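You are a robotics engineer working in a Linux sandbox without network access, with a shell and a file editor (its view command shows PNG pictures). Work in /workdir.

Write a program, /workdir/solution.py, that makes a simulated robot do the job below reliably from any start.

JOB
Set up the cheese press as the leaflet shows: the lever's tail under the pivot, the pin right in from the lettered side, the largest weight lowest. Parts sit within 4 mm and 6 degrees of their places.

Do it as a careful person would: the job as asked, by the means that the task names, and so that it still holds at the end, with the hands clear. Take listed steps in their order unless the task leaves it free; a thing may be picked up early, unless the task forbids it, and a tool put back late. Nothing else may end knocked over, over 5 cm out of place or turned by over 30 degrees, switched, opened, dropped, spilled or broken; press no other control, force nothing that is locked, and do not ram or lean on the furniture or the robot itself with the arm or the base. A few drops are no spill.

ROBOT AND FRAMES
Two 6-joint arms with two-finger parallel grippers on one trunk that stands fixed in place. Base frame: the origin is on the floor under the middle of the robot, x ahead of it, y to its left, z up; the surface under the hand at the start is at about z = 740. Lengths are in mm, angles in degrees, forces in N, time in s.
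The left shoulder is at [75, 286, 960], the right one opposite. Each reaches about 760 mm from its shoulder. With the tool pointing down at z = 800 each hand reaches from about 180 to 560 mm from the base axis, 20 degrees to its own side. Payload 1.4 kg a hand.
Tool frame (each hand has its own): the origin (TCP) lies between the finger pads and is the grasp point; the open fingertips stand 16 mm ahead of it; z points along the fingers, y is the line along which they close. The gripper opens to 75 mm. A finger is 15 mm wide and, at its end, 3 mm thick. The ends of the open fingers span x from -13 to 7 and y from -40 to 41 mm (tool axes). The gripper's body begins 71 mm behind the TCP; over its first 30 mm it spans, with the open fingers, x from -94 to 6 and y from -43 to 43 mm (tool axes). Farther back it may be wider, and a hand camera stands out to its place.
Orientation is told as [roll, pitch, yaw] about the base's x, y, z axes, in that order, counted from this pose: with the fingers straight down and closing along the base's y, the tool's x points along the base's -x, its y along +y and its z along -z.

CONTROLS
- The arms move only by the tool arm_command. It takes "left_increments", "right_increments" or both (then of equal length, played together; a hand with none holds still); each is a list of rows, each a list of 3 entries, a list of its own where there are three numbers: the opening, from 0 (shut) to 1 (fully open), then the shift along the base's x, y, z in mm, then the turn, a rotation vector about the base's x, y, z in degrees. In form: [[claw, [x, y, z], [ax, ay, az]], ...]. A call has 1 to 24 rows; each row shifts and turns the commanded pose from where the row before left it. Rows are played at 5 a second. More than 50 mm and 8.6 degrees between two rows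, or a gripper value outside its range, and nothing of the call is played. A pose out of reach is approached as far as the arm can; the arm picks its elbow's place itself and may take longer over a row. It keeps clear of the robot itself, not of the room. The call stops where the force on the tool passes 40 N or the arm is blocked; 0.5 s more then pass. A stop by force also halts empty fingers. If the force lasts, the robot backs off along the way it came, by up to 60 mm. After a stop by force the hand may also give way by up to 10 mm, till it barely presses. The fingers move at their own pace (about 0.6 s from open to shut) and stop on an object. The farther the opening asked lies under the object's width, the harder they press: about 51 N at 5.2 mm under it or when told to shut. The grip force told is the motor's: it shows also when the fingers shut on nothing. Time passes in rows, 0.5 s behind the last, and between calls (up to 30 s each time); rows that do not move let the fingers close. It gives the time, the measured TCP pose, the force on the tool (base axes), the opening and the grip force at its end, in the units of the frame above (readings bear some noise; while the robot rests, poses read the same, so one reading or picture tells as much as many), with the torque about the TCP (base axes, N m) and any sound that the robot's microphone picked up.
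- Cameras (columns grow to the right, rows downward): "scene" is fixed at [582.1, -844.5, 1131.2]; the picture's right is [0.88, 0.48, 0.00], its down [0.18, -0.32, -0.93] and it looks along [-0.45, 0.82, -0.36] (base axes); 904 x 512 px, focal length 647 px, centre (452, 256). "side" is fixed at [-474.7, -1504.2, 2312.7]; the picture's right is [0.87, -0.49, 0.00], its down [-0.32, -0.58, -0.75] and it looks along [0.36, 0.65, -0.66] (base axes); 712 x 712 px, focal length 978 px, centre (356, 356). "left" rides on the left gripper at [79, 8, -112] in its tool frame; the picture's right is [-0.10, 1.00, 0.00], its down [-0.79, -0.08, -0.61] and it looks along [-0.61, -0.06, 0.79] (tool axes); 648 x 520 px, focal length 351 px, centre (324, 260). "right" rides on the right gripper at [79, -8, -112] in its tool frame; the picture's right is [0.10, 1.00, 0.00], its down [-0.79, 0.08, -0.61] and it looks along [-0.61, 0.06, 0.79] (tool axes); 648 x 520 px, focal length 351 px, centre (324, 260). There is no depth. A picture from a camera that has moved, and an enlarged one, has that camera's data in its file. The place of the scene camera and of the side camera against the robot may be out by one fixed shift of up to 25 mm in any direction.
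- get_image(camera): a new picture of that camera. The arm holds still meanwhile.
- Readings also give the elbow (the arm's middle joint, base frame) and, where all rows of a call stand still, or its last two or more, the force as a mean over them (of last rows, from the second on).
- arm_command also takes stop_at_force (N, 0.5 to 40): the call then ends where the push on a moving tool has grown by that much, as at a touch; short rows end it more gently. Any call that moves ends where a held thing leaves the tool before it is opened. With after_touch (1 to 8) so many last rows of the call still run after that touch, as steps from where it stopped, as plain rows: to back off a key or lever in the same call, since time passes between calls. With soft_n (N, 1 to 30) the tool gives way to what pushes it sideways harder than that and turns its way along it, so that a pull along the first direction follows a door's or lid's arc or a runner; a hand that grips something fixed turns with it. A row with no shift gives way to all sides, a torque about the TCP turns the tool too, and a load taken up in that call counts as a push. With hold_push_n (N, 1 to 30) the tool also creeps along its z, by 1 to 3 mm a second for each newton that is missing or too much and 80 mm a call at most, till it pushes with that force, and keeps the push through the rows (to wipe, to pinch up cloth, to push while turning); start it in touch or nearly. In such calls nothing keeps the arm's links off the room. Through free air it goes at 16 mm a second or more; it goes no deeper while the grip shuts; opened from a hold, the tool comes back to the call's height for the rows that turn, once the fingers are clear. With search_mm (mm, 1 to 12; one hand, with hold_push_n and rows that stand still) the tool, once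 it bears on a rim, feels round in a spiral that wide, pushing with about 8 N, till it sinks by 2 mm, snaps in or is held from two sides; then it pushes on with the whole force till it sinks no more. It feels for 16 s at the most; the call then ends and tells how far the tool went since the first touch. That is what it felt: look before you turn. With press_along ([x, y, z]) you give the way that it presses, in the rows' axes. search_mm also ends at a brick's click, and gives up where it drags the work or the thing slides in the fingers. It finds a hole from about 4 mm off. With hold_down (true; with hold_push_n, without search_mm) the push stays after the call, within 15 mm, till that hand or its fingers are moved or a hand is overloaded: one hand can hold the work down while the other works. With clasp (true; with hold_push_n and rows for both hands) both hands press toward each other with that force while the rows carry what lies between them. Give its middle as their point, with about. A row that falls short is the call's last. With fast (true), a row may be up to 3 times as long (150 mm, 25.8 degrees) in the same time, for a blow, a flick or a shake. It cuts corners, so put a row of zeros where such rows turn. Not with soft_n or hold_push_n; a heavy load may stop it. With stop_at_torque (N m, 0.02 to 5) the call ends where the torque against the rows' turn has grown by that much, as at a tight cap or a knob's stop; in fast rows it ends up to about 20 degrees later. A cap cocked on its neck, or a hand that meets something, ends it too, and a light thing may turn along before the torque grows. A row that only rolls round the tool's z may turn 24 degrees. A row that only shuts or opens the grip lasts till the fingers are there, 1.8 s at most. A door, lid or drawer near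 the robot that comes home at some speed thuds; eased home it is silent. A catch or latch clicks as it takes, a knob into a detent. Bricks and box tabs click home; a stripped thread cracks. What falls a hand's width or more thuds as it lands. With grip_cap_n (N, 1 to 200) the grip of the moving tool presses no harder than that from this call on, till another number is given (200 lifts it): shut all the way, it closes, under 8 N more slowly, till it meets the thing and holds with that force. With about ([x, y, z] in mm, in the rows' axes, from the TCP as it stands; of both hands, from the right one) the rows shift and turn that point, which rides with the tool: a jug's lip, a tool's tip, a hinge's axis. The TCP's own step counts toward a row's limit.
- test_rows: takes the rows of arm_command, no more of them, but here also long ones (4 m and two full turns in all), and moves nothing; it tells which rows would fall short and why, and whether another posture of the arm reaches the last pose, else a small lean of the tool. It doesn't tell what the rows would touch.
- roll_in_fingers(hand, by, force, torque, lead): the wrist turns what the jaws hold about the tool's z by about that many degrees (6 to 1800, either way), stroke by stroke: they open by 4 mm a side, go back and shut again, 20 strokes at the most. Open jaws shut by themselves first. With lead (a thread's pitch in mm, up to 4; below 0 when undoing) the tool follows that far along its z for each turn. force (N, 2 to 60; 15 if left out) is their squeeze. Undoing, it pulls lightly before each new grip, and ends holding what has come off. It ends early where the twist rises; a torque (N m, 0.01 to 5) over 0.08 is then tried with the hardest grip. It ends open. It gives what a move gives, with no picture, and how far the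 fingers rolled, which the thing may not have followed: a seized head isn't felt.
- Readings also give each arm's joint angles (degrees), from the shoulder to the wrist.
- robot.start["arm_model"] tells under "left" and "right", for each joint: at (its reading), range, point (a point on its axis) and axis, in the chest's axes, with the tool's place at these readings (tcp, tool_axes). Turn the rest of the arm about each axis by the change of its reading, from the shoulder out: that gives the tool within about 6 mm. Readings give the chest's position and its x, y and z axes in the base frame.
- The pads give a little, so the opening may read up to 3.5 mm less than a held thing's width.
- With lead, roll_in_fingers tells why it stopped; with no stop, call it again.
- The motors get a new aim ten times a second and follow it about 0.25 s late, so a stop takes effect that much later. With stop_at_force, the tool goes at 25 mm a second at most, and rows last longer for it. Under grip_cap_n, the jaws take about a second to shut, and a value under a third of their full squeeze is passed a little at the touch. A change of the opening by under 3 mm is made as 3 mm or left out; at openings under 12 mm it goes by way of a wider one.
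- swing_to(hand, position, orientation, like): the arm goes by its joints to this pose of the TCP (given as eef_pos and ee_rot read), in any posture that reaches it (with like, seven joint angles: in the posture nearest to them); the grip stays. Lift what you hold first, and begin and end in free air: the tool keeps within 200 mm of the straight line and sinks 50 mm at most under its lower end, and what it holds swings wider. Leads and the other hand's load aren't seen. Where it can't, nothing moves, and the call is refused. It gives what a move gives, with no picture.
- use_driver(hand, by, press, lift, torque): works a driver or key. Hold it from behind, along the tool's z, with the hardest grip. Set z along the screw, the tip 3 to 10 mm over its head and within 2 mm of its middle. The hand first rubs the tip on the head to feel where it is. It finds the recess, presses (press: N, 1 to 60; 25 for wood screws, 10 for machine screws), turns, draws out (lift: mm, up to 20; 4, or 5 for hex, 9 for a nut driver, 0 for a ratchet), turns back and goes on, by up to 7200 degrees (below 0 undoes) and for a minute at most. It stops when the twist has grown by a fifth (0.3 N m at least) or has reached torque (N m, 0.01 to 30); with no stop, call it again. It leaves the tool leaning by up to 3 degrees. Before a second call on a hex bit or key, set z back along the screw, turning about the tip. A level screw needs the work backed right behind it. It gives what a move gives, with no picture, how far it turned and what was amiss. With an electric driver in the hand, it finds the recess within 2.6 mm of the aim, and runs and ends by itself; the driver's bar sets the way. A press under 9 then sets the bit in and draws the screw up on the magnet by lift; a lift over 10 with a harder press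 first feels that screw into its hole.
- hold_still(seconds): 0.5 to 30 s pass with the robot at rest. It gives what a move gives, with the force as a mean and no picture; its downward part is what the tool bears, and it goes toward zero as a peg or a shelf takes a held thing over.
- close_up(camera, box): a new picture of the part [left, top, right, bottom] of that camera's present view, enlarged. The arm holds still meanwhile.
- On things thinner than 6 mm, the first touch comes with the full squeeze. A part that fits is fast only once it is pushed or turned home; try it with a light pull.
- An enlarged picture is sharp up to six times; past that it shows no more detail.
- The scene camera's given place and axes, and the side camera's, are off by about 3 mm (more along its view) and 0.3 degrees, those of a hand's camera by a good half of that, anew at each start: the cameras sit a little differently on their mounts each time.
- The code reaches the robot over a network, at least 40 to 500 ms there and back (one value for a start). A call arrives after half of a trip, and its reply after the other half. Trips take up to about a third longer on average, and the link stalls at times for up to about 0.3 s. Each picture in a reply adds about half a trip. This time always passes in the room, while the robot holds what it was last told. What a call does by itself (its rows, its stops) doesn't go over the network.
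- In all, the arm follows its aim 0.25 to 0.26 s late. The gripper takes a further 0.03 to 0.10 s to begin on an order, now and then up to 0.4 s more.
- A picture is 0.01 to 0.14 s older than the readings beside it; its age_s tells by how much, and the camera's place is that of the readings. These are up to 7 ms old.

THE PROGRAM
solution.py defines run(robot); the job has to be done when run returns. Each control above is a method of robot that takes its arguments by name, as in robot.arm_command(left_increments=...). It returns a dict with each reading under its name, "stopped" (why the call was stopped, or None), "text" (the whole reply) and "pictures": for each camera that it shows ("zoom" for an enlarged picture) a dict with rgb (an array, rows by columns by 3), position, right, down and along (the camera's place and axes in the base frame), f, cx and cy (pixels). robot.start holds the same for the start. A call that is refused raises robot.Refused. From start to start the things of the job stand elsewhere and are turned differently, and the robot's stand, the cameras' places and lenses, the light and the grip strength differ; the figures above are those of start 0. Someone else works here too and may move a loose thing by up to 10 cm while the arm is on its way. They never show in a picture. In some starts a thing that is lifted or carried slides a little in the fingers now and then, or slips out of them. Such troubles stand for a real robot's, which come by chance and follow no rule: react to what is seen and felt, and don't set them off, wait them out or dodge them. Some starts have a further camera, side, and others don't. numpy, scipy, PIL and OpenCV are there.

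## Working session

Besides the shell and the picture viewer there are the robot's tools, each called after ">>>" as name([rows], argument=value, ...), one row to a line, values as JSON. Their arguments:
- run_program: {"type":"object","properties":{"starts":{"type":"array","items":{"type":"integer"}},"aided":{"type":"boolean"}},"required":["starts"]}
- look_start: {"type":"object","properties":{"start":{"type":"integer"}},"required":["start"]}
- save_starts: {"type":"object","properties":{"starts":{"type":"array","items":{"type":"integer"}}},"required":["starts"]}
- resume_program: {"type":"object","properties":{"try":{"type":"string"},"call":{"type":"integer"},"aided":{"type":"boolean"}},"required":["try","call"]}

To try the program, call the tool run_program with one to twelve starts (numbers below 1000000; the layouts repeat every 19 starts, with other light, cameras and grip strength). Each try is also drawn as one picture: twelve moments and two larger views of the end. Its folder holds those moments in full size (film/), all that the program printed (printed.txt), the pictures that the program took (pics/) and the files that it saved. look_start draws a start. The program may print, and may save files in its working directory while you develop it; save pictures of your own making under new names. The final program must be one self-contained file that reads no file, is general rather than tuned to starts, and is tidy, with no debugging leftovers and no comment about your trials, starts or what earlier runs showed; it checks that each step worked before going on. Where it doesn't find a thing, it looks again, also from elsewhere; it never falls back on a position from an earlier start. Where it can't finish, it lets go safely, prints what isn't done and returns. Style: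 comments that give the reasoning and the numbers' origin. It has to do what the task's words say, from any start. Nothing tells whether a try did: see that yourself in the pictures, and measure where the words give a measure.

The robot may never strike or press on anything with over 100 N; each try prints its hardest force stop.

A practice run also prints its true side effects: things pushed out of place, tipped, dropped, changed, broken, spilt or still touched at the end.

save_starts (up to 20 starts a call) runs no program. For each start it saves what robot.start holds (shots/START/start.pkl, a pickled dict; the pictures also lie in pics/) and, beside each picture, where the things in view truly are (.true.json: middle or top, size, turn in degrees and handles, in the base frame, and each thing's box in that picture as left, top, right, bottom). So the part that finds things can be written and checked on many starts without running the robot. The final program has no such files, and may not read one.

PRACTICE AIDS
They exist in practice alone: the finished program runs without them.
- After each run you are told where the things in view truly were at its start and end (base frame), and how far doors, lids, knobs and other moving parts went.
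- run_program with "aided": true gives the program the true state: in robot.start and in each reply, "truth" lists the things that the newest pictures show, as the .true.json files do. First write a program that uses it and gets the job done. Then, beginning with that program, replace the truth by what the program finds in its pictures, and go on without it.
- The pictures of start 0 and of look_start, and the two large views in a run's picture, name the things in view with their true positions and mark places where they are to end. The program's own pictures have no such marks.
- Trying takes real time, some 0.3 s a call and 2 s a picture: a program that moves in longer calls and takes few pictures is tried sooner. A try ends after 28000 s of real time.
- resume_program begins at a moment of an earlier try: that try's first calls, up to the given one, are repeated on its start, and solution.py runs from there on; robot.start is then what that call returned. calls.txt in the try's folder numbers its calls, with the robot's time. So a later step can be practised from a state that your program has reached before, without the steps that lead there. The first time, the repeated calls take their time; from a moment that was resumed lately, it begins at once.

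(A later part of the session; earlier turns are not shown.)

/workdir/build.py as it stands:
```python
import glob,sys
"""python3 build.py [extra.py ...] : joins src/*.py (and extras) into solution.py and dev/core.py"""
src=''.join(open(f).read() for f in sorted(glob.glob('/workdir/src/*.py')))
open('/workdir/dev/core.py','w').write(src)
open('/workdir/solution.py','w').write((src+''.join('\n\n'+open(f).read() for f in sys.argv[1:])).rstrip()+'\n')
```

```bash
cd /workdir; cat src/j_job.py
```

```text
# ----------------------------------------------------------------------------------------- the job

class Job:
    # Tool poses (x, y, z, lean, yaw) from which the left hand sees its half of the table; the right hand
    # takes their mirror images.  They pass over the press's post and short of the leaflet.
    LOOKOUTS = [(330, 300, 1020, 15, 0), (400, 440, 1005, 0, -75), (440, 290, 1000, 0, -90), (400, 150, 1000, 0, -100)]
    PARKING = (260, 430, 1000, 0, 0)
    CLEAR = 975.0   # at this height the tool is 50 mm over the post, the highest thing that it works near
    TROUBLES = 12   # so many things may go wrong with one part before the job is given up
    JAMS = 7        # so often a part is led to the same hole in one go
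    FRICTION = 4.5  # by so much the aim can turn back before the joints follow
    # How a held part may slip from one picture to the next: most easily by pivoting between the pads.
    SLIP = spread([0.3, 0.2, 0.3], [0.25, 0.6, 0.25])
    # How far a touch may move a part in the press against the one below: a third of its play.
    PLAY = {**dict.fromkeys(ORDER, spread([0.4, 0.4, 0.05], [0.1, 0.1, 0.4])),
            'plunger': spread([0.3, 0.3, 0.5], [0.7, 0.7, 1.0]), 'lever': spread([0.3, 0.3, 0.15], [0.5, 0.7, 1.0])}

    def __init__(self, robot):
        self.robot, self.world = robot, World(robot.start)
        self.planner = Planner(self.world)
        self.arms = {hand: Arm(robot, self.world, hand) for hand in HANDS}
        self.casts = {camera: cast_of(robot.start, camera) for camera in (*HANDS, 'scene')}
        self.parked, self.lost, self.done = set(), set(), []
        self.hand = 'left'      # the hand at work
        self.part = None        # the part that it is busy with
        self.held = None        # its grip, if it holds the part
        self.close = False      # whether it is down among the things
        self.lead = ORIGIN      # how far its aim has run ahead of the part since that last moved freely
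        self.view = None        # the last picture
        self.mends = 8          # how often parts may still be put right that were in their places once

    @property
    def arm(self):
        return self.arms[self.hand]

    # Getting about

    @staticmethod
    def lookout(hand, x, y, z, lean, yaw):
        return frame([x, HANDS[hand] * y, z], rot(HANDS[hand] * yaw * Z) @ rot(-lean * Y) @ DOWN)

    def park(self, hand):
        if hand not in self.parked:
            way = self.planner.way(hand, self.lookout(hand, *self.PARKING), 75)
            self.arms[hand].opening = 75
            self.arms[hand].travel(way)
            self.parked.add(hand)

    def go_to(self, hand, tool, opening, short=0):
        """Travel to a tool pose, or stop so far short of it, with the other arm out of the way."""
        load = self.held and self.part
        for other in HANDS.keys() - {hand}:
            self.park(other)
        self.hand = hand
        self.parked.discard(hand)
        way = self.planner.way(hand, tool, opening, load)
        while short and len(way) > 1 and norm(self.world.flange(hand, way[-1])[:3, 3] - tool[:3, 3]) < short:
            back = way[-2] - way[-1]
            way = way[:-1] if norm(back) < 2 else np.vstack([way[:-1], way[-1] + unit(back)])
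        self.arm.opening = 0 if load else opening
        self.arm.travel(way)

    # Looking

    def picture(self, camera):
        picture = self.robot.get_image(camera=camera)['pictures'][camera]
        self.view = View(camera, picture, self.world.posture, self.casts[camera])
        return self.view

    def survey(self):
        """Look over the table with both hands, and find everything on it."""
        world, views = self.world, {hand: [] for hand in HANDS}
        for hand in reversed(HANDS):
            for lookout in self.LOOKOUTS:
                self.go_to(hand, self.lookout(hand, *lookout), 75)
                views[hand].append(self.picture(hand))
                world.support(self.view, hand, 0)   # the fingers tell how the camera sits
        self.park('left')
        left, right = views['left'] + views['right'], views['right'] + views['left']
        scene, now = self.picture('scene'), world.posture
        # Large plain things come first and put the arms right.  The leaflet covers its own drawings of the small
        # parts, and the boards tell where those lie.
        stages = [((8, 3), [('mold', right), ('follower', right), ('pan', left), ('plate', left), ('lever', left)]),
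                  ((0.5, 0.1), [('base', right[3::-1] + left[:4]), ('right board', right[:4]), ('left board', left[:4]),
                                ('leaflet', right + [scene])]),
                  ((2, 2), [(name, right + [scene]) for name in (*WEIGHTS, 'pin', 'plunger', 'holder')])]
        halves, area = {'right board': ((120, -640), (760, 0)), 'left board': ((120, 0), (760, 640))}, EVERYWHERE
        for doubt, wanted in stages:
            for name, pictures in wanted:
                if not world.find(name, pictures, searches(name, doubt, halves.get(name, area))):
                    self.lost.add(name)
            for view in right + [scene]:
                world.study(view)
            if 'right board' in world.mean:
                board = apply(world.pose('right board'), SHAPES['right board'].skin)[:, :2]
                area = board.min(0) - 30, board.max(0) + 30
        world.assume(now)
        self.planner.fixtures += [(shape, world.pose(name)) for name, shape in RESTS.items() if name in world.mean]

    def look(self, name=None):
        """Take a picture with the hand at work; gives the fits.  The named part may have shifted a little."""
        if name:
            self.world.loosen(name, spread(0.3, 0.3))
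        return self.world.study(self.picture(self.hand), self.lost)

    def zoom(self, camera, point, reach):
        """Take an enlarged picture that reaches so far to either side of a point; gives the fits."""
        whole = self.robot.start['pictures'][camera]
        point = apply(inv(self.world.pose(camera + ' camera')), point)
        size, scale = np.array(whole['rgb'].shape[1::-1]), whole['f'] / max(point[2], 1)
        half = size * np.clip(reach * scale / size[0], 1 / 12, 1 / 2)
        centre = np.clip(point[:2] * scale + [whole['cx'], whole['cy']], half, size - half)
        reply = self.robot.close_up(camera=camera, box=np.r_[centre - half, centre + half].round().astype(int).tolist())
        self.view = View(camera, reply['pictures']['zoom'], self.world.posture, self.casts[camera])
        return self.world.study(self.view, self.lost)

    def glance(self, name):
        """Look at a thing and its surroundings with the scene camera, which sees them from another side."""
        return self.zoom('scene', apply(self.world.pose(name), SHAPES[name].middle), SHAPES[name].radius + 110)

    def seen(self, fits, name, doubt=spread(6, 8), about=None):
        """Whether the last picture shows the thing, if need be somewhat off its place."""
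        if name in fits and fits[name].taken:
            return True
        twin = self.world.copy()
        twin.loosen(name, doubt, about)
        if twin.support(self.view, name, 0.1) <= 0:
            return False
        vars(self.world).update(vars(twin))
        return True

    def sees(self, name):
        """Whether a part is about where it was, by the hand's camera or else by the scene camera."""
        middle, reach = apply(self.world.pose(name), SHAPES[name].middle), SHAPES[name].radius + 30
        return (self.seen(self.look(name), name) or self.seen(self.zoom(self.hand, middle, reach), name, spread(1, 1))
                or self.seen(self.glance(name), name, spread(1, 1)))

    def searches_near(self, name):
        """Someone may move a thing by 100 mm.  One that was dropped may also lie on the press, up to its top."""
        place = self.world.pose(name)[:2, 3]
        if name == 'base':
            return searches(name, (0.5, 0.1), (place - 130, place + 130))
        found, axis = searches(name, (3, 4), (place - 150, place + 150)), self.world.pose('base')[:2, 3]
        if norm(place - axis) < 130:
            top = max([0] + [self.world.pose(part)[2, 3] + SHAPES[part].skin[:, 2].max() - TABLE for part in self.done])
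            for level in np.arange(top, 30, -25):
                found += searches(name, (12, 6), (axis - 60, axis + 60), level)
        return found

    def outlooks(self, name):
        """Pictures that may show a lost thing: from where the hand is, by the scene camera, then from the lookouts."""
        world, known = self.world, name in self.world.mean
        place = world.pose(name)[:3, 3] if known else np.array([400, 0, TABLE])

        def aside(entry):
            camera = self.lookout(entry[0], *entry[1]) @ world.mean[entry[0] + ' camera']
            return -unit(apply(inv(camera), place))[2] + 0.3 * (entry[0] != self.hand)

        self.look()
        yield self.view
        self.zoom('scene', place, SHAPES[name].radius + 130 if known else 1000)
        yield self.view
        hands = [self.hand] if self.held else HANDS
        for hand, lookout in sorted(((hand, pose) for hand in hands for pose in self.LOOKOUTS), key=aside):
            with suppress(Failure):
                self.go_to(hand, self.lookout(hand, *lookout), 75)
                self.look()
                yield self.view

    def locate(self, name):
        """Find a thing anew: first near its last place, with ever less proof being asked for, then anywhere."""
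        world, views = self.world, []
        near = self.searches_near(name) if name in world.mean else []
        for view in self.outlooks(name):
            views.insert(0, view)
            if len(views) < 6 and world.find(name, views, near, 1.5 * world.SURE / (2 + len(views)), 1):
                break
        else:
            if not world.find(name, views, searches(name, (0.5, 0.1) if name == 'base' else (3, 4)), world.SURE / 4):
                raise Failure(f'the {name} is nowhere to be seen')
        self.lost.discard(name)

    def lose(self, name, why):
        self.lost.add(name)
        raise Failure(f'the {name} {why}')

    # Leading a held part

    def tool_for(self, name, pose):
        """Where the tool has to be for the part that it holds to have this pose."""
        return pose @ inv(self.world.relative(name, self.hand)[0])

    def miss(self, name, stop):
        """The shift of the stop's point and the turn that would bring the part there, in the stop's axes."""
        return difference(inv(stop.pose) @ self.world.pose(name) @ frame(stop.point), frame(stop.point))

    def excess(self, name, stop):
        """By how much the part is farther from a stop than it may be; to be past it is no fault."""
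        miss = self.miss(name, stop)
        shift = miss[:3] - max(0, miss[:3] @ stop.out) * stop.out
        return max(*(abs(shift) - stop.slack), norm(miss[3:]) - 2.5)

    def station(self, name):
        """The number of the stop on its way home at which a part is; 0 if it is not in the press."""
        route = route_home(self.world, name, turn_now(self.world, name))
        gaps = [norm(self.miss(name, stop)) for stop in route]
        return np.argmin(gaps) if min(gaps) < 15 else 0

    def shake(self, name):
        """Allow for what a touch may have done to the parts in the press other than this one."""
        world = self.world
        for part in self.done:
            if part != name:
                world.loosen(part, self.PLAY[part])
        if 'lever' in self.done and name != 'lever':
            # However the plunger moves, the lever's tail stays in the slot and under the pivot.
            tail = np.array([[0, 1, 0, 0, 0, np.radians(PIVOT[0])], [0, 0, 1, 0, -np.radians(PIVOT[0]), 0]])
            world.update('lever', 'base', frame((PIN_HEIGHT - 12) * Z), tail, np.array([0, 0.6]), np.eye(2) * 0.7 ** 2)
        if 'lever' in self.done and 'pin' not in self.lost:
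            # A pin in both cheeks lies along their holes.  That tells its distance from a camera, and so its depth.
            pin = world.relative('pin', 'plunger')[0]
            if norm(pin[:3, 3] - HOLE) < 33:
                lean = np.degrees(np.cross(pin[:3, 0], Y * np.sign(pin[1, 0])))
                along = frame(HOLE + pin[1, 3] * Y, rot(lean) @ pin[:3, :3])
                world.constrain('pin', 'plunger', along, [0.6, 90, 0.6], [1.3, 90, 1.3])

    def watch(self, name, touch=False, point=ORIGIN):
        """Look at the held part, and at a point of it more closely if it is one of the small parts; gives the fits."""
        world = self.world
        world.loosen(name, self.SLIP * (4 if touch else 1), PAD)
        if touch:
            self.shake(name)
        whole = fits = self.look()
        if name == 'pin':   # of which the whole picture shows too little
            fits = self.zoom(self.hand, apply(world.pose(name), point), 60)
        if not self.seen(fits, name, 10 ** 2 * self.SLIP, PAD):
            self.seen(fits, name, 25 ** 2 * self.SLIP, PAD)
        if self.close and name in ('plunger', 'lever', *WEIGHTS):
            self.zoom(self.hand, apply(world.pose(name), point), 60)
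        return whole

    def step(self, name, stop, least=0, most=np.inf):
        """Move the held part towards a stop, advancing by no less and no more than so much.

        The joints stick and slip, so small corrections overshoot: they are made only in part.
        """
        change = self.miss(name, stop)
        ahead = -change[:3] @ stop.out
        across = change[:3] + ahead * stop.out
        change[:3] = across - unit(across) * min(0.3 * norm(across), 0.5) - np.clip(ahead, least, most) * stop.out
        change[3:] -= unit(change[3:]) * min(norm(change[3:]), 0.4)
        now = inv(stop.pose) @ self.world.pose(name) @ frame(stop.point)
        aim = stop.pose @ nudged(now, change)
        self.arm.glide(self.tool_for(name, aim @ frame(-stop.point)))
        self.watch(name, stop.tight or least < 0, stop.point)
        self.lead = self.lead + aim[:3, 3] - apply(self.world.pose(name), stop.point)

    def relax(self):
        """Take back the aim's lead, with which the arm presses like a spring, as far as friction does not hold it."""
        spring = self.lead - drawn(ORIGIN, self.lead, self.FRICTION)
        if norm(spring) > 1.5:
            self.lead = self.lead - spring
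            self.arm.send([np.r_[-spring / 3, ORIGIN]] * 3)

    def freed(self):
        """The part has moved freely.  If that was upwards, the aim has to cross the friction again on the way down."""
        self.lead = np.clip(self.lead[2], 0, self.FRICTION) * Z

    def reach(self, name, aim):
        """Bring the held part to the stop that aim() gives; False if something holds it up.

        Each mm of lead presses with 2.5 N from above, and with a fraction of that from the side.  The force
        readings bear up to 7 N of friction, so they are only a last guard.  In a hole, only the depth has to be met.
        """
        for tries in range(5):
            self.step(name, aim(), most=3 if tries and aim().tight else np.inf)
            if norm(self.arm.force * [0.6, 0.6, 1]) > 14:
                return False
            if self.excess(name, aim()) < 0 or aim().tight and norm(self.lead * [0.3, 0.3, 1]) > 5.5:
                break
        stop = aim()
        return self.excess(name, stop._replace(slack=np.maximum(stop.slack, LOOSE * stop.tight * (stop.out == 0)))) < 1.5

    def retreat(self, name, route, index, first):
        """Lead the held part back from before one stop to an earlier one.  If it sticks, it can be left there."""
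        self.relax()
        for back in range(index - 1, first - 1, -1):
            for tries in range(4):
                if self.miss(name, route()[back])[:3] @ route()[back].out < 2.5:
                    break
                self.step(name, route()[back], least=-np.inf)
            else:
                if route()[back].tight:
                    self.let_go(name, SUPPORTS[name])
                    raise Failure(f'the {name} sticks')
        self.freed()

    def cramped(self, name, stops):
        """Whether the part has slid so far in the fingers that the hand would strike something at these stops."""
        grip = self.held._replace(pose=self.world.relative(self.hand, name)[0])
        if norm(difference(self.held.pose, grip.pose)) < 5:
            return False
        poses = thinned(np.array([stop.pose for stop in stops]), 4)
        return np.isinf(self.planner.handling(self.hand, name, poses[None], [grip], opening_to_leave)).any()

    def feed(self, name, route, index=1):
        """Lead the held part through the stops of route(), which follows what the pictures show.

        Where it is held up, it goes back and tries again, ever farther to one side or another.  Just short
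        of its seat it is better let go: then it lines itself up, and can be pushed on with a new grip.
        """
        tight, jams, aside = [stop.tight for stop in route()], 0, ORIGIN

        def aim():
            stop, *onward = route()[index:]
            if onward and self.cramped(name, [stop, *onward]):
                raise Failure(f'the {name} has slid in the fingers')
            return stop._replace(pose=stop.pose @ frame(aside * (stop.out == 0)))

        while index < len(tight):
            if self.reach(name, aim) or index == len(tight) - 1:
                if tight[index]:
                    aside = ORIGIN
                else:
                    self.freed()
                if tight[index + 1:index + 3] == [False, True]:
                    self.glance(name)
                index += 1
                continue
            jams += 1
            if jams == self.JAMS:
                raise Failure(f'the {name} does not go in')
            aside = 0.35 * (jams - 1) * np.cos(2.4 * jams + np.array([0, np.pi / 2, 0]))
            gate = max(i for i in range(1, index + 1) if not tight[i])
            first = gate if gate == 1 or tight[gate - 1] else gate - 1
            self.retreat(name, route, index, first)
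            index = first

    # The steps with one part

    def take(self, name, whim):
        """Go to a part, steering by sight, and grip it."""
        world, self.part = self.world, name
        plan = self.planner.choose(name, whim=whim)
        grip, opening = plan.grip, opening_to_take(plan.grip.width)
        world.relabel(name, plan.likeness)
        self.go_to(plan.hand, backed(world.pose(name) @ grip.pose, HOVER), opening)
        try:
            for distance, down in ((22, False), (0, False), (0, True), (0, True)):
                if not self.sees(name) and not down:     # between the fingers it may well be hidden
                    self.lose(name, 'is not where it was')
                tool = backed(world.pose(name) @ grip.pose, distance)
                if norm(world.pose(self.hand)[:3, 3] - tool[:3, 3]) < 1.5:
                    break
                self.close = True
                self.arm.glide(tool)
            width = self.arm.grip(0)
            if abs(width - grip.width + 1) > 5:
                self.arm.grip(opening)
                raise Failure(f'the fingers missed the {name}')
        except Failure:
            if not self.station(name):      # the outline may have caught on the edge of something beside it
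                world.loosen(name, spread(8, 3))
            raise
        self.held, self.arm.gripped, self.lead = grip, width, ORIGIN
        world.attach(name, self.hand)
        world.loosen(name, spread([1, 1.5, 1], [2.5, 2, 2.5]), PAD)

    def bring(self, name, home):
        """Carry the held part to its place, or to where it is to be put down, and let go."""
        world = self.world
        self.held = grip = self.held._replace(pose=world.relative(self.hand, name)[0])
        plan = self.planner.choose(name, (self.hand, grip), home)

        def route():
            return route_home(world, name, plan.pose) if plan.home else route_down(plan.pose)

        if plan.home:
            # Before going down to the press, see that nobody has moved it.
            self.go_to(self.hand, self.tool_for(name, route()[0].pose), grip.width, 110)
            if not self.seen(self.watch(name), 'base', spread(3, 1)) and not self.seen(self.glance('base'), 'base', spread(3, 1)):
                self.lose('base', 'has moved')
        self.go_to(self.hand, self.tool_for(name, route()[0].pose), grip.width)
        self.close, self.lead = True, ORIGIN
        self.watch(name, point=route()[0].point)
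        if plan.home and name == 'pin' and self.mends and fault(world, 'lever') > 1.6:
            # Only now is the lever seen from its side.  The pin would miss its hole, and has to wait.
            self.back_off(name)
            return self.bring(name, home=False)
        self.feed(name, route)
        self.let_go(name, SUPPORTS[name] if plan.home else None)

    def push_on(self, name):
        """Lead home a held part that is in the press already, after easing it back if it is free to go."""
        self.watch(name, touch=True)
        index, route = self.station(name), partial(route_home, self.world, name, turn_now(self.world, name))
        if trapped(self.world, name):
            last = len(route()) - 1
            if name == 'lever':
                self.retreat(name, route, last, last - 1)
                self.reach(name, lambda: route()[last - 1])
                self.freed()
            self.feed(name, route, last)
        elif index:
            self.retreat(name, route, index, index - 1)
            self.feed(name, route, max(index - 1, 1))
        else:
            return
        self.let_go(name, SUPPORTS[name])

    def let_go(self, name, support):
        self.relax()
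        width, self.held = self.held.width, None
        self.world.attach(name, support)
        fallen = name in FALLS and tilt_of(self.world.pose(name)) > 45      # then it has no flat foot, and settles
        self.world.loosen(name, spread(4, 6) if fallen else spread(0.8, 1.5))
        self.arm.grip(opening_to_leave(width))
        if support:
            self.shake(name)

    def back_off(self, name):
        """Bring the hand into free air, with the part if it holds it, and see where the part is."""
        world = self.world
        if self.held and not self.arm.holds():
            self.held, self.arm.gripped = None, 0.0
            world.attach(name, None)
            self.lost.add(name)
        if not self.close:
            return
        if self.held and trapped(world, name):
            self.let_go(name, SUPPORTS[name])
        if self.held and self.station(name):
            self.retreat(name, partial(route_home, world, name, turn_now(world, name)), self.station(name) + 1, 1)
        self.close = False
        tools = np.array([backed(world.pose(self.hand), rise) for rise in (HOVER, 30, 15, 0)])
        if tools[-1, 2, 3] < self.CLEAR:
            self.arm.glide(tools[np.isfinite(self.planner.strain(self.hand, tools)[0]).argmax()])
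        if self.held:
            self.watch(name)
        elif name not in self.lost:
            near = self.seen(self.look(name), name)
            if not self.seen(self.glance(name), name, spread(0, 0) if near else spread(6, 8)) and not near:
                self.lose(name, 'is not where it was left')
            if name == 'pin' and trapped(world, 'lever'):
                self.gauge_pin()

    def gauge_pin(self):
        """How deep the pin sits shows only from across it, which is not how the hand that brought it sees it."""
        vantage = self.planner.vantage(self.hand)
        if vantage:
            self.go_to(*vantage, 38)
            self.world.loosen('pin', spread(2.5 * Y, 0))
            self.look()
            self.zoom(self.hand, self.world.pose('pin')[:3, 3], 50)

    def install(self, name, limit=1.0):
        """Take a part to its place.  Whatever goes wrong, go on from what is then seen and felt.

        The limit of its fault is well within the job's, and widens a little each time that it is pushed on.
        """
        world, self.part, troubles, pushes, fits = self.world, name, 0, 0, 0
        for _ in range(3 * self.TROUBLES):
            try:
                self.back_off(self.part)
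                for thing in ('base', name):
                    if thing in self.lost:
                        self.locate(thing)
                if self.held:
                    fits += 1
                    self.bring(self.part, home=fits < 3)
                elif fault(world, name) < limit + 0.1 * pushes:
                    return self.accept(name)
                else:
                    if not self.station(name):
                        self.mend(ORDER[:ORDER.index(name)])
                    fits = 0
                    self.take(name, whim=max(0, pushes + troubles / 2 - 1.5))
                    if self.station(name) or trapped(world, name):
                        pushes += 1
                        self.push_on(name)
            except Failure as trouble:
                troubles, self.close, self.lead = troubles + 1, True, ORIGIN
                print(f'{name}: {trouble}')
            if max(troubles, pushes) > self.TROUBLES:
                break
        raise Failure(f'the {name} would not go to its place')

    def mend(self, parts):
        """Put right what later steps have pushed out of line; if that fails, it is not tried again.

        A pinned plunger is moved by way of the lever, which comes last because pushing the pin may swing it.
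        Under the weights, the lever is only moved if it comes near the job's limit itself.
        """
        for part in ('pin', 'lever') if trapped(self.world, 'lever') else ('plunger', 'lever'):
            limit = 1.9 if part == 'lever' and 'large weight' in self.done else 1.3
            if part in parts and self.mends and (part in self.lost or fault(self.world, part) > limit):
                mends, self.mends = self.mends, 0
                self.install(part, limit - 0.15)
                self.mends = mends - 1

    def accept(self, name):
        """A part in the stack stands level on the one below and within its gap, which sharpens the belief."""
        world = self.world
        world.attach(name, SUPPORTS[name])
        if name in STACK:
            below, height, _, gap = STACK[name]
            rise = height - (STACK[below][1] if below in STACK else 0)
            seat = frame(rise * Z, yaw_of(world.mean[name]) * Z)
            world.constrain(name, below, seat, [0.6 * gap, 0.6 * gap, 0.3], [0.3, 0.3, 90])
        if name not in self.done:
            self.done.append(name)

    def work(self):
        for name in ORDER:
            if name not in self.done:
                self.install(name)
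        self.mend(ORDER)

    def withdraw(self):
        """Put down a part that is still held, if need be on what lies under it, and bring the hands clear."""
        for attempt in range(4):
            try:
                if self.held and attempt > 1:
                    self.arm.lower()
                    self.let_go(self.part, None)
                self.back_off(self.part)
                if self.held:
                    self.bring(self.part, home=False)
                    self.back_off(self.part)
                for hand in HANDS:
                    self.park(hand)
                return
            except Failure as trouble:
                print(f'Clearing the hands: {trouble}')

    def undone(self):
        """The parts that a last look does not find in their places."""
        if self.done:
            self.glance('mold' if 'mold' in self.done else 'base')
        return [name for name in ORDER if name not in self.done or name in self.lost or fault(self.world, name) > 2]


def run(robot):
    job = Job(robot)
    try:
        job.survey()
        job.work()
    except Failure as trouble:
        print(f'Giving up: {trouble}')
    job.withdraw()
    undone = job.undone()
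    print(f'Not done: {", ".join(undone)}' if undone else 'The cheese press is set up.')
```

```bash
cd /workdir; cat dev/hooks.py; echo ------; cat dev/surveyonly.py; echo ------; cat dev/res2.py; echo ------; cat dev/replay.py; echo -----; cat dev/t68.py; echo -----; cat dev/t76.py
```

```text
# ---- development hooks (not part of the final program)
import pickle as _pk, time as _tm, sys as _sy
_sy.path.insert(0, '/workdir/dev')
from truthlib import truths as _truths
np.set_printoptions(suppress=True, precision=1, linewidth=200)
_LIMIT, _SECONDS = 260, 5000
_LOG = open('log.txt', 'w'); _REC = open('rec.pkl', 'wb'); _T0 = _tm.time(); _S = {'t': 0, 'n': 0, 'truth': {}, 'pic': None, 'calls': 0}
def _log(*a): print('%4.0f %5.1f c%d' % (_tm.time() - _T0, _S['t'], _S['calls']), *a, file=_LOG, flush=True)
def _rec(*a): _pk.dump(a, _REC); _REC.flush()
class _Robot:
    def __init__(s, r, start=None): s.r = r; s.start = start or r.start; s.Refused = r.Refused; _rec('start', {k: v for k, v in s.start.items()})
    def __getattr__(s, k):
        def call(**kw):
            rep = getattr(s.r, k)(**kw); _S['t'] = rep.get('t', _S['t']); _S['calls'] += 1
            if 'truth' in rep: _S['truth'].update(_truths(rep['truth']))
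            if rep.get('pictures'):
                p = dict(list(rep['pictures'].values())[0]); p['rgb'] = cv2.imencode('.png', p['rgb'])[1]; _S['n'] += 1
                _rec('pic', _S['n'], kw, p, dict(_S['truth']))
            else:
                _rec('call', k, kw, {a: b for a, b in rep.items() if a not in ('pictures', 'truth')})
                if rep['stopped'] or any('out of reach' in a for a in rep): _log('STOP', rep['stopped'], [(a, rep[a]) for a in rep if 'reach' in a or 'eef_pos' in a or 'wrist_force' in a])
            _S['rep'] = rep if not rep.get('pictures') else _S.get('rep')
            return rep
        return call
def _state(w): return {k: getattr(w, k) for k in ('mean', 'parent', 'slot', 'cov', 'posture')}
def _wrap(cls, name, before=None, after=None):
    f = getattr(cls, name)
    def g(s, *a, **k):
        x = before(s, *a, **k) if before else None
        try: r = f(s, *a, **k)
        except Failure as e: _log('FAIL in', name, e); raise
        if after: after(s, r, x, *a, **k)
        return r
    setattr(cls, name, g)
def _short(n): return n.split()[0][:5] + ('B' if 'board' in n else '')
def _fits(r): return ' '.join(f"{_short(n)}:{f.quality:.2f}{'' if f.taken else '!'}" for n, f in r.items())
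_wrap(Job, 'look', lambda s, *a: _rec('state', _S['n'] + 1, _state(s.world), a), lambda s, r, x, *a: _log('look#%d' % _S['n'], s.hand[0], _fits(r)))
_wrap(Job, 'zoom', lambda s, *a: _rec('state', _S['n'] + 1, _state(s.world), a), lambda s, r, x, *a: _log('zoom#%d' % _S['n'], a[0][0], _fits(r)))
_wrap(Job, 'glance', None, lambda s, r, x, n: _log('   glanced', _vs(s, n)))
_wrap(Job, 'seen', None, lambda s, r, x, fits, n, *a: None if n in fits and fits[n].taken else _log('   wide', n, '%.1f' % np.sqrt(a[0][0, 0] if a else 36), r))
def _vs(s, name):
    T = _S['truth']
    if name not in T or 'base' not in T or 'base' not in s.world.mean: return ''
    t, e = (inv(T['base']) @ T[name])[:3, 3] - [0, 0, .5], s.world.relative(name, 'base')[0][:3, 3]
    return 'true %s est-true %s' % (t, e - t)
def _after_step(s, r, x, name, stop, **k):
    _S['steps'] = _S.get('steps', 0) + 1
    if _S['steps'] > _LIMIT or _tm.time() - _T0 > _SECONDS: raise SystemError('dev limit')
    _log('   step', 'b' if 'least' in k else 'T' if stop.tight else 'f', 'was', x[:3], 'miss', s.miss(name, stop), 'ex %.1f' % s.excess(name, stop), 'lead', s.lead, _vs(s, name), 'F', _S['rep'].get(s.hand + '_wrist_force'))
_wrap(Job, 'step', lambda s, name, stop, **k: s.miss(name, stop), _after_step)
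_wrap(Arm, 'grip', None, lambda s, r, x, o: _log(' grip', o, '->', r))
_wrap(Planner, 'choose', None, lambda s, p, x, n, *a, **k: _log('PLAN', n, p.hand, 'cost %.1f' % p.cost, 'home' if p.home else 'down %s' % p.pose[:3, 3], 'pad', apply(p.grip.pose, PAD), 'lean %.0f' % np.degrees(np.arcsin(-p.grip.pose[2, 0]))))
_wrap(Planner, 'way', None, None)
_wrap(World, 'find', None, lambda s, r, x, n, *a, **k: _log('find', n, r, (s.pose(n)[:3, 3], 'tilt %.0f' % tilt_of(s.pose(n))) if r else '', _S['truth'][n][:3, 3] if n in _S['truth'] else ''))
_wrap(Job, 'take', lambda s, n, **k: _log('== take', n), None)
_wrap(Job, 'locate', lambda s, n, **k: _log('== locate', n), None)
_wrap(Job, 'back_off', None, None)
_wrap(Job, 'push_on', lambda s, n: _log('== push', n, s.station(n)), lambda s, r, x, n: _log('   LEFT', n, _vs(s, n)))
_wrap(Job, 'retreat', lambda s, n, r, *a: _log('   retreat', *a), None)
_wrap(Job, 'undone', None, lambda s, r, x: [_log('FINAL', n, _vs(s, n)) for n in s.done] + [_log('UNDONE', r)])
_wrap(Job, 'bring', lambda s, n, **k: _log('== bring', n), lambda s, r, x, n, **k: _log('   LEFT', n, _vs(s, n)))
_wrap(Job, 'accept', lambda s, n: _log('   HOME', n, _vs(s, n), 'turn', rotvec(s.world.relative(n, 'base')[0])), None)
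_run = run
def run(robot):
    try: _run(_Robot(robot))
    except Exception:
        import traceback; _log('CRASH', traceback.format_exc()); print('CRASH')
    finally: _log('END')

def _restore(robot):
    """dev only: rebuild the Job from an earlier try's record (dev/res.txt lists: run call)"""
    def records(run):
        out = []
        with open(f'/workdir/runs/{run}/rec.pkl', 'rb') as f:
            while True:
                try: out.append(_pk.load(f))
                except (EOFError, _pk.UnpicklingError): return out
    best = None
    for line in open('/workdir/dev/res.txt'):
        run, call = line.split()[:2]; call = int(call); R = records(run); start = R[0][1]
        n = start.get('_calls', 0); state = rep = None; T = {}; pics = start.get('_pics', 0)
        for r in R:
            if r[0] in ('call', 'pic'):
                if n == call: break
                n += 1
                if r[0] == 'call': rep = r[3]
                else: T = r[4]; pics = r[1]
            if r[0] == 'state': state = r[2]
        if state is None: state = next(r[2] for r in R if r[0] == 'state')
        rests = start.get('_rests') or {k: next(r[2] for r in R if r[0] == 'state')['mean'][k] for k in RESTS}
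        d = abs(rep['t'] - robot.start.get('t', rep['t'])) + sum(norm(np.subtract(rep[k], robot.start[k])) for k in ('left_eef_pos', 'right_eef_pos'))
        if best is None or d < best[0]: best = d, run, call, start, state, rep, T, pics, rests, line.split()[2:]
    d, run, call, start, state, rep, T, pics, rests, words = best
    now = robot.start; start = dict(start, _calls=call, _pics=pics, _rests=rests); _S.update(calls=call, n=pics, truth=dict(T), rep=rep)
    job = Job(_Robot(robot, start)); w = job.world; job.planner.fixtures += [(RESTS[k], p) for k, p in rests.items()]; vars(w).update(copy.deepcopy(state)); w.assume(w.posture_of(now))
    job.done = list(ORDER[:[n.split()[0] for n in ORDER].index(words[0])])
    for name in job.done: w.attach(name, SUPPORTS[name])
    job.hand = max(HANDS, key=lambda h: norm(w.pose(h)[:3, 3] - job.lookout(h, *job.PARKING)[:3, 3])); job.parked = HANDS.keys() - {job.hand}
    for h in HANDS: job.arms[h].opening = now[h + '_opening']
    _log('RESUMED', run, call, 'mismatch %.1f' % d, job.hand, job.done)
    return job
def run(robot):
    try:
        if 'arm_model' in robot.start and robot.start['t'] < 1: _run(_Robot(robot))
        else: _go(_restore(robot))
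    except Exception:
        import traceback; _log('CRASH', traceback.format_exc()); print('CRASH')
    finally: _log('END')
def _go(job): job.work(); job.withdraw(); print(job.undone())
_fault = fault
def fault(world, name):
    r = _fault(world, name)
    if 0.8 < r < 8:
        stop = route_home(world, name)[-1]; pose = inv(stop.pose @ frame((stop.slack @ abs(stop.out) - 1.3) * stop.out)) @ world.pose(name)
        _log('   fault', name, '%.2f' % r, apply(pose, stop.point) - stop.point, rotvec(pose))
    return r
_print = print
def print(*a, **k):
    if k: return _print(*a, **k)
    _log('PRINT', *a)
    if str(a[0]).startswith(('Not done', 'The cheese', 'CRASH', '[')): _print(*a)
------

# ---- dev only: take the survey's pictures and stop
def _survey_only(robot):
    job = Job(robot); world = job.world
    for hand in reversed(HANDS):
        for lookout in job.LOOKOUTS:
            job.go_to(hand, job.lookout(hand, *lookout), 75)
            job.picture(hand)
            world.support(job.view, hand, 0)
    job.park('left')
    job.picture('scene')
_run = _survey_only
------
# ---- dev only: resume after a dropped plunger, without the earlier record
def _restore(robot):
    now = robot.start; n = 308 if now['t'] < 400 else 317
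    start = _pk.load(open(f'/workdir/shots/{n}/start.pkl', 'rb'))
    job = Job(_Robot(robot, start)); w = job.world; w.assume(w.posture_of(now))
    for h in HANDS: job.arms[h].opening = now[h + '_opening']
    job.hand = 'right'
    job.arm.send([np.r_[-8, 0, 15, ORIGIN]] * 6)
    find = World.find
    def _find(s, name, *a, **k):
        return False if name in (*STACK, 'holder') else find(s, name, *a, **k)
    World.find = _find
    job.survey()
    World.find = find
    T = _S['truth']
    for name in ORDER[:4]:
        p = (inv(T['base']) @ T[name])[:3, 3]
        w.set(name, frame([p[0], p[1], STACK[name][1]]), spread([1, 1, .3], [.3, .3, 10]), 'base'); job.lost.discard(name); job.accept(name)
    w.set('holder', w.pose('base') @ inv(T['base']) @ _truths(start['truth'])['plunger'] if 'truth' in start else w.pose('base') @ inv(T['base']) @ frame([573, -248, 750] if n == 308 else [568, -201, 750]), spread([2, 2, 1], 1)); job.lost.discard('holder')
    w.set('plunger', raised(w.pose('holder'), 60), spread(3, 3))
    return job
def _go(job):
    job.install('plunger'); job.withdraw()
------
"""replay.py RUN_startN : offline survey from the recorded replies (timing, memory, accuracy)"""
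from dv import *
import resource
np.set_printoptions(suppress=True,precision=1,linewidth=200)
class Replay:
    class Refused(Exception): pass
    def __init__(s,run):
        s.R=[]
        with open(f'/workdir/runs/{run}/rec.pkl','rb') as f:
            while sum(r[0]=='pic' for r in s.R)<9: s.R.append(pickle.load(f))
        s.start=s.R[0][1]; s.pics=[i for i,r in enumerate(s.R) if r[0]=='pic']; s.k=0
    def arm_command(s,**kw):
        i=s.pics[min(s.k,8)]
        return next(r for r in s.R[i::-1] if r[0]=='call')[3]
    def get_image(s,camera):
        r=s.R[s.pics[s.k]]; s.k+=1; p=dict(r[3]); p['rgb']=cv2.imdecode(p['rgb'],-1); s.T=r[4]
        return {'pictures':{camera:p}}
if __name__=='__main__':
    r=Replay(sys.argv[1]); j=Job(r); j.go_to=lambda hand,*a,**k: j.world.assume(j.world.posture_of(r.arm_command())); j.park=lambda h: j.world.assume(j.world.posture_of(r.arm_command()))
    t=time.process_time(); j.survey(); w=j.world
    print('cpu %.0f s'%(time.process_time()-t),'peak MB',resource.getrusage(resource.RUSAGE_SELF).ru_maxrss//1024,'lost',j.lost)
    for n in w.things():
        if n in r.T and n!='base': print(n,(w.relative(n,'base')[0]-inv(r.T['base'])@r.T[n])[:3,3],end='; ')
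-----
"""t68.py part RUN... : end costs of every grip for putting the part home"""
from dv import *
np.set_printoptions(suppress=True,precision=1,linewidth=200)
def world_before(run,name):
    R=records(run); S=[r for r in R if r[0]=='state']; prev=ORDER[ORDER.index(name)-1]
    st=[r for r in S if r[2]['parent'].get(prev)==SUPPORTS[prev] and r[2]['parent'].get(name) is None]
    w=World(R[0][1]); vars(w).update(copy.deepcopy(st[0][2])); p=Planner(w); p.fixtures+=[(s,S[0][2]['mean'][n]) for n,s in RESTS.items()]
    return w,p
if __name__=='__main__':
  name=sys.argv[1].replace('_',' ')
  for run in sys.argv[2:]:
    w,p=world_before(run,name); turns,extras=liberties(name); grips=[g for g in GRIPS[name] if g.firm]
    routes=thinned(np.array([s.pose for s in route_home(w,name)]),4)@turns[:,None]
    print(run,w.pose('base')[:2,3],round(yaw_of(w.pose('base'))))
    for hand in HANDS:
        c=(p.handling(hand,name,routes,grips,opening_to_leave)+extras[:,None]).min(0); out=[]
        for i in np.argsort(c+[g.cost for g in grips])[:14]:
            g=grips[i]; cam=apply(g.pose,w.mean[hand+' camera'][:3,3]); pad=apply(g.pose,PAD)
            if np.isfinite(c[i]): out.append('%s%.0f/%.0f:%.1f+%.1f'%('+' if g.pose[0,0]>0 else '-',pad[0],np.degrees(np.arcsin(-g.pose[2,0])),c[i],g.cost))
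        print('  ',hand[0],' '.join(out))
-----
"""t76.py RUN...: offline survey with the merit of every find"""
from replay import *
M={}
def find(s,name,views,searches,*a,**k):
    t=time.process_time(); r=_find(s,name,views,searches,*a,**k); m=0
    if r:
        tw=s.copy(); m=sum(tw.support(v,name,.15) for v in views); 
    M[name]=m,time.process_time()-t
    return r
_find=World.find; World.find=find
for run in sys.argv[1:]:
    r=Replay(run); j=Job(r); j.go_to=lambda hand,*a,**k: j.world.assume(j.world.posture_of(r.arm_command())); j.park=lambda h: j.world.assume(j.world.posture_of(r.arm_command()))
    M.clear(); t=time.process_time(); j.survey(); w=j.world; out=[]
    T=dict(truths(r.start['truth']),**r.T)
    for n in w.things():
        if n in T and n!='base':
            e=(w.relative(n,'base')[0]-inv(T['base'])@T[n])[:3,3]
            if norm(e)>(15 if n=='leaflet' else 4.5) or tilt_of(w.pose(n))>5: out.append('%s %s t%.0f'%(n,e,tilt_of(w.pose(n))))
    print(run[4:].replace('start',''),'%.0fs'%(time.process_time()-t),' '.join('%s%.0f'%(n[:2] if 'board' not in n else n[0]+'B',10*m) for n,(m,_) in M.items()),j.lost or '','; '.join(out),flush=True)
    pickle.dump((w.mean,w.parent,w.slot,w.cov,w.posture),open(f'/tmp/sv_{run}.pkl','wb'))
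```

```bash
cd /workdir; python3 build.py dev/hooks.py dev/surveyonly.py; wc -l solution.py; cat src/c_chain.py
```

```text
2318 solution.py
# -------------------------------------------------------------------------------------- kinematics

class Chain:
    """One arm: a turning base, three parallel joints, and a wrist that swings and rolls."""
    USED = [0, 1, 3, 4, 5, 6]   # the third entry of the readings is no joint

    def __init__(self, model, chest):
        self.points = apply(chest, model['point'])[self.USED]
        self.axes = unit(np.array(model['axis'])[self.USED] @ chest[:3, :3].T)
        self.zero = np.array(model['at'])[self.USED]
        self.low, self.high = np.array(model['range'])[self.USED].T
        self.home = chest @ frame(model['tcp'], np.transpose(model['tool_axes']))
        # The last two axes meet in the wrist point.
        self.wrist = self.points[5] + self.axes[5] * ((self.points[4] - self.points[5]) @ self.axes[5])

    def links(self, joints):
        """How each link has moved from the model's posture: (..., 6, 4, 4)."""
        turns = np.asarray(joints) - self.zero
        poses = [np.eye(4)]
        for j in range(6):
            poses.append(poses[-1] @ hinge(self.points[j], self.axes[j], turns[..., j]))
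        return np.stack(poses[1:], -3)

    def tool(self, joints):
        return self.links(joints)[..., 5, :, :] @ self.home

    def lines(self, joints):
        """A point on each joint's axis, and its direction."""
        links = self.links(joints)
        points, axes = (np.einsum('...jab,jb->...ja', links[..., :3, :3], v) for v in (self.points, self.axes))
        return points + links[..., :3, 3], axes

    def solve(self, poses):
        """Joint angles (elbow up) for tool poses, and how many mm of reach are to spare."""
        p, a = self.points, self.axes
        change = poses @ inv(self.home)
        wrist = apply(change, self.wrist)
        ahead = np.cross(a[1], Z)
        aside = np.clip((self.wrist - p[0]) @ a[1] / norm((wrist - p[0])[..., :2]), -1, 1)
        base = angle_about(a[0], ahead, wrist - p[0]) - np.degrees(np.arcsin(aside)) * a[0][2]
        change = hinge(p[0], a[0], -base) @ change
        last = change[..., :3, :3] @ a[5]
        swing = np.degrees(np.arcsin(np.clip(last @ a[1], -1, 1)) - np.arcsin(a[5] @ a[1]))
        swing = swing * np.sign(np.cross(a[4], a[5]) @ a[1])
        swung = hinge(p[4], a[4], swing)
        pitch = angle_about(a[1], swung[..., :3, :3] @ a[5], last)
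        pitched = hinge(p[3], a[1], pitch)
        rest = inv(pitched @ swung) @ change
        roll = angle_about(a[5], a[4], rest[..., :3, :3] @ a[4])
        span = apply(change, self.wrist) - apply(pitched, self.wrist) + p[3] - p[1]
        upper, fore = p[2] - p[1], p[3] - p[2]
        cosine = (norm(span) ** 2 - upper @ upper - fore @ fore) / (2 * norm(upper) * norm(fore))
        elbow = np.degrees(np.arccos(np.clip(cosine, -1, 1))) - angle_about(a[1], upper, fore)
        shoulder = angle_about(a[1], apply(hinge(p[2], a[1], elbow), p[3]) - p[1], span)
        joints = self.zero + np.stack([base, shoulder, elbow, pitch - shoulder - elbow, swing, roll], -1)
        middle = (self.low + self.high) / 2
        return wrap(joints - middle) + middle, norm(upper) + norm(fore) - norm(span)

    def freedom(self, joints):
        """Degrees to the nearest joint limit."""
        return np.minimum(joints - self.low, self.high - joints).min(-1)

    def balls(self, joints):
        """Upper arm, forearm and wrist motors as balls (..., n, 4); sizes as seen in the pictures."""
        links = self.links(joints)
        p = [apply(links[..., j, :, :], self.points[j]) for j in range(6)]
        wrist = apply(links[..., 4, :, :], self.wrist)
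        centres = [p[1] + (p[2] - p[1]) * t for t in (0.4, 0.6, 0.8, 1)]
        centres += [p[2] + (p[3] - p[2]) * t for t in (0.2, 0.4, 0.6, 0.8, 1)]
        centres += [(p[3] + p[4]) / 2, p[4] + (p[4] - wrist) * 0.5, wrist]
        centres = np.stack(centres, -2)
        radii = np.array([35, 35, 40, 55, 45, 32, 32, 35, 45, 40, 42, 35.0])
        return np.concatenate([centres, np.broadcast_to(radii[:, None], centres.shape[:-1] + (1,))], -1)
```

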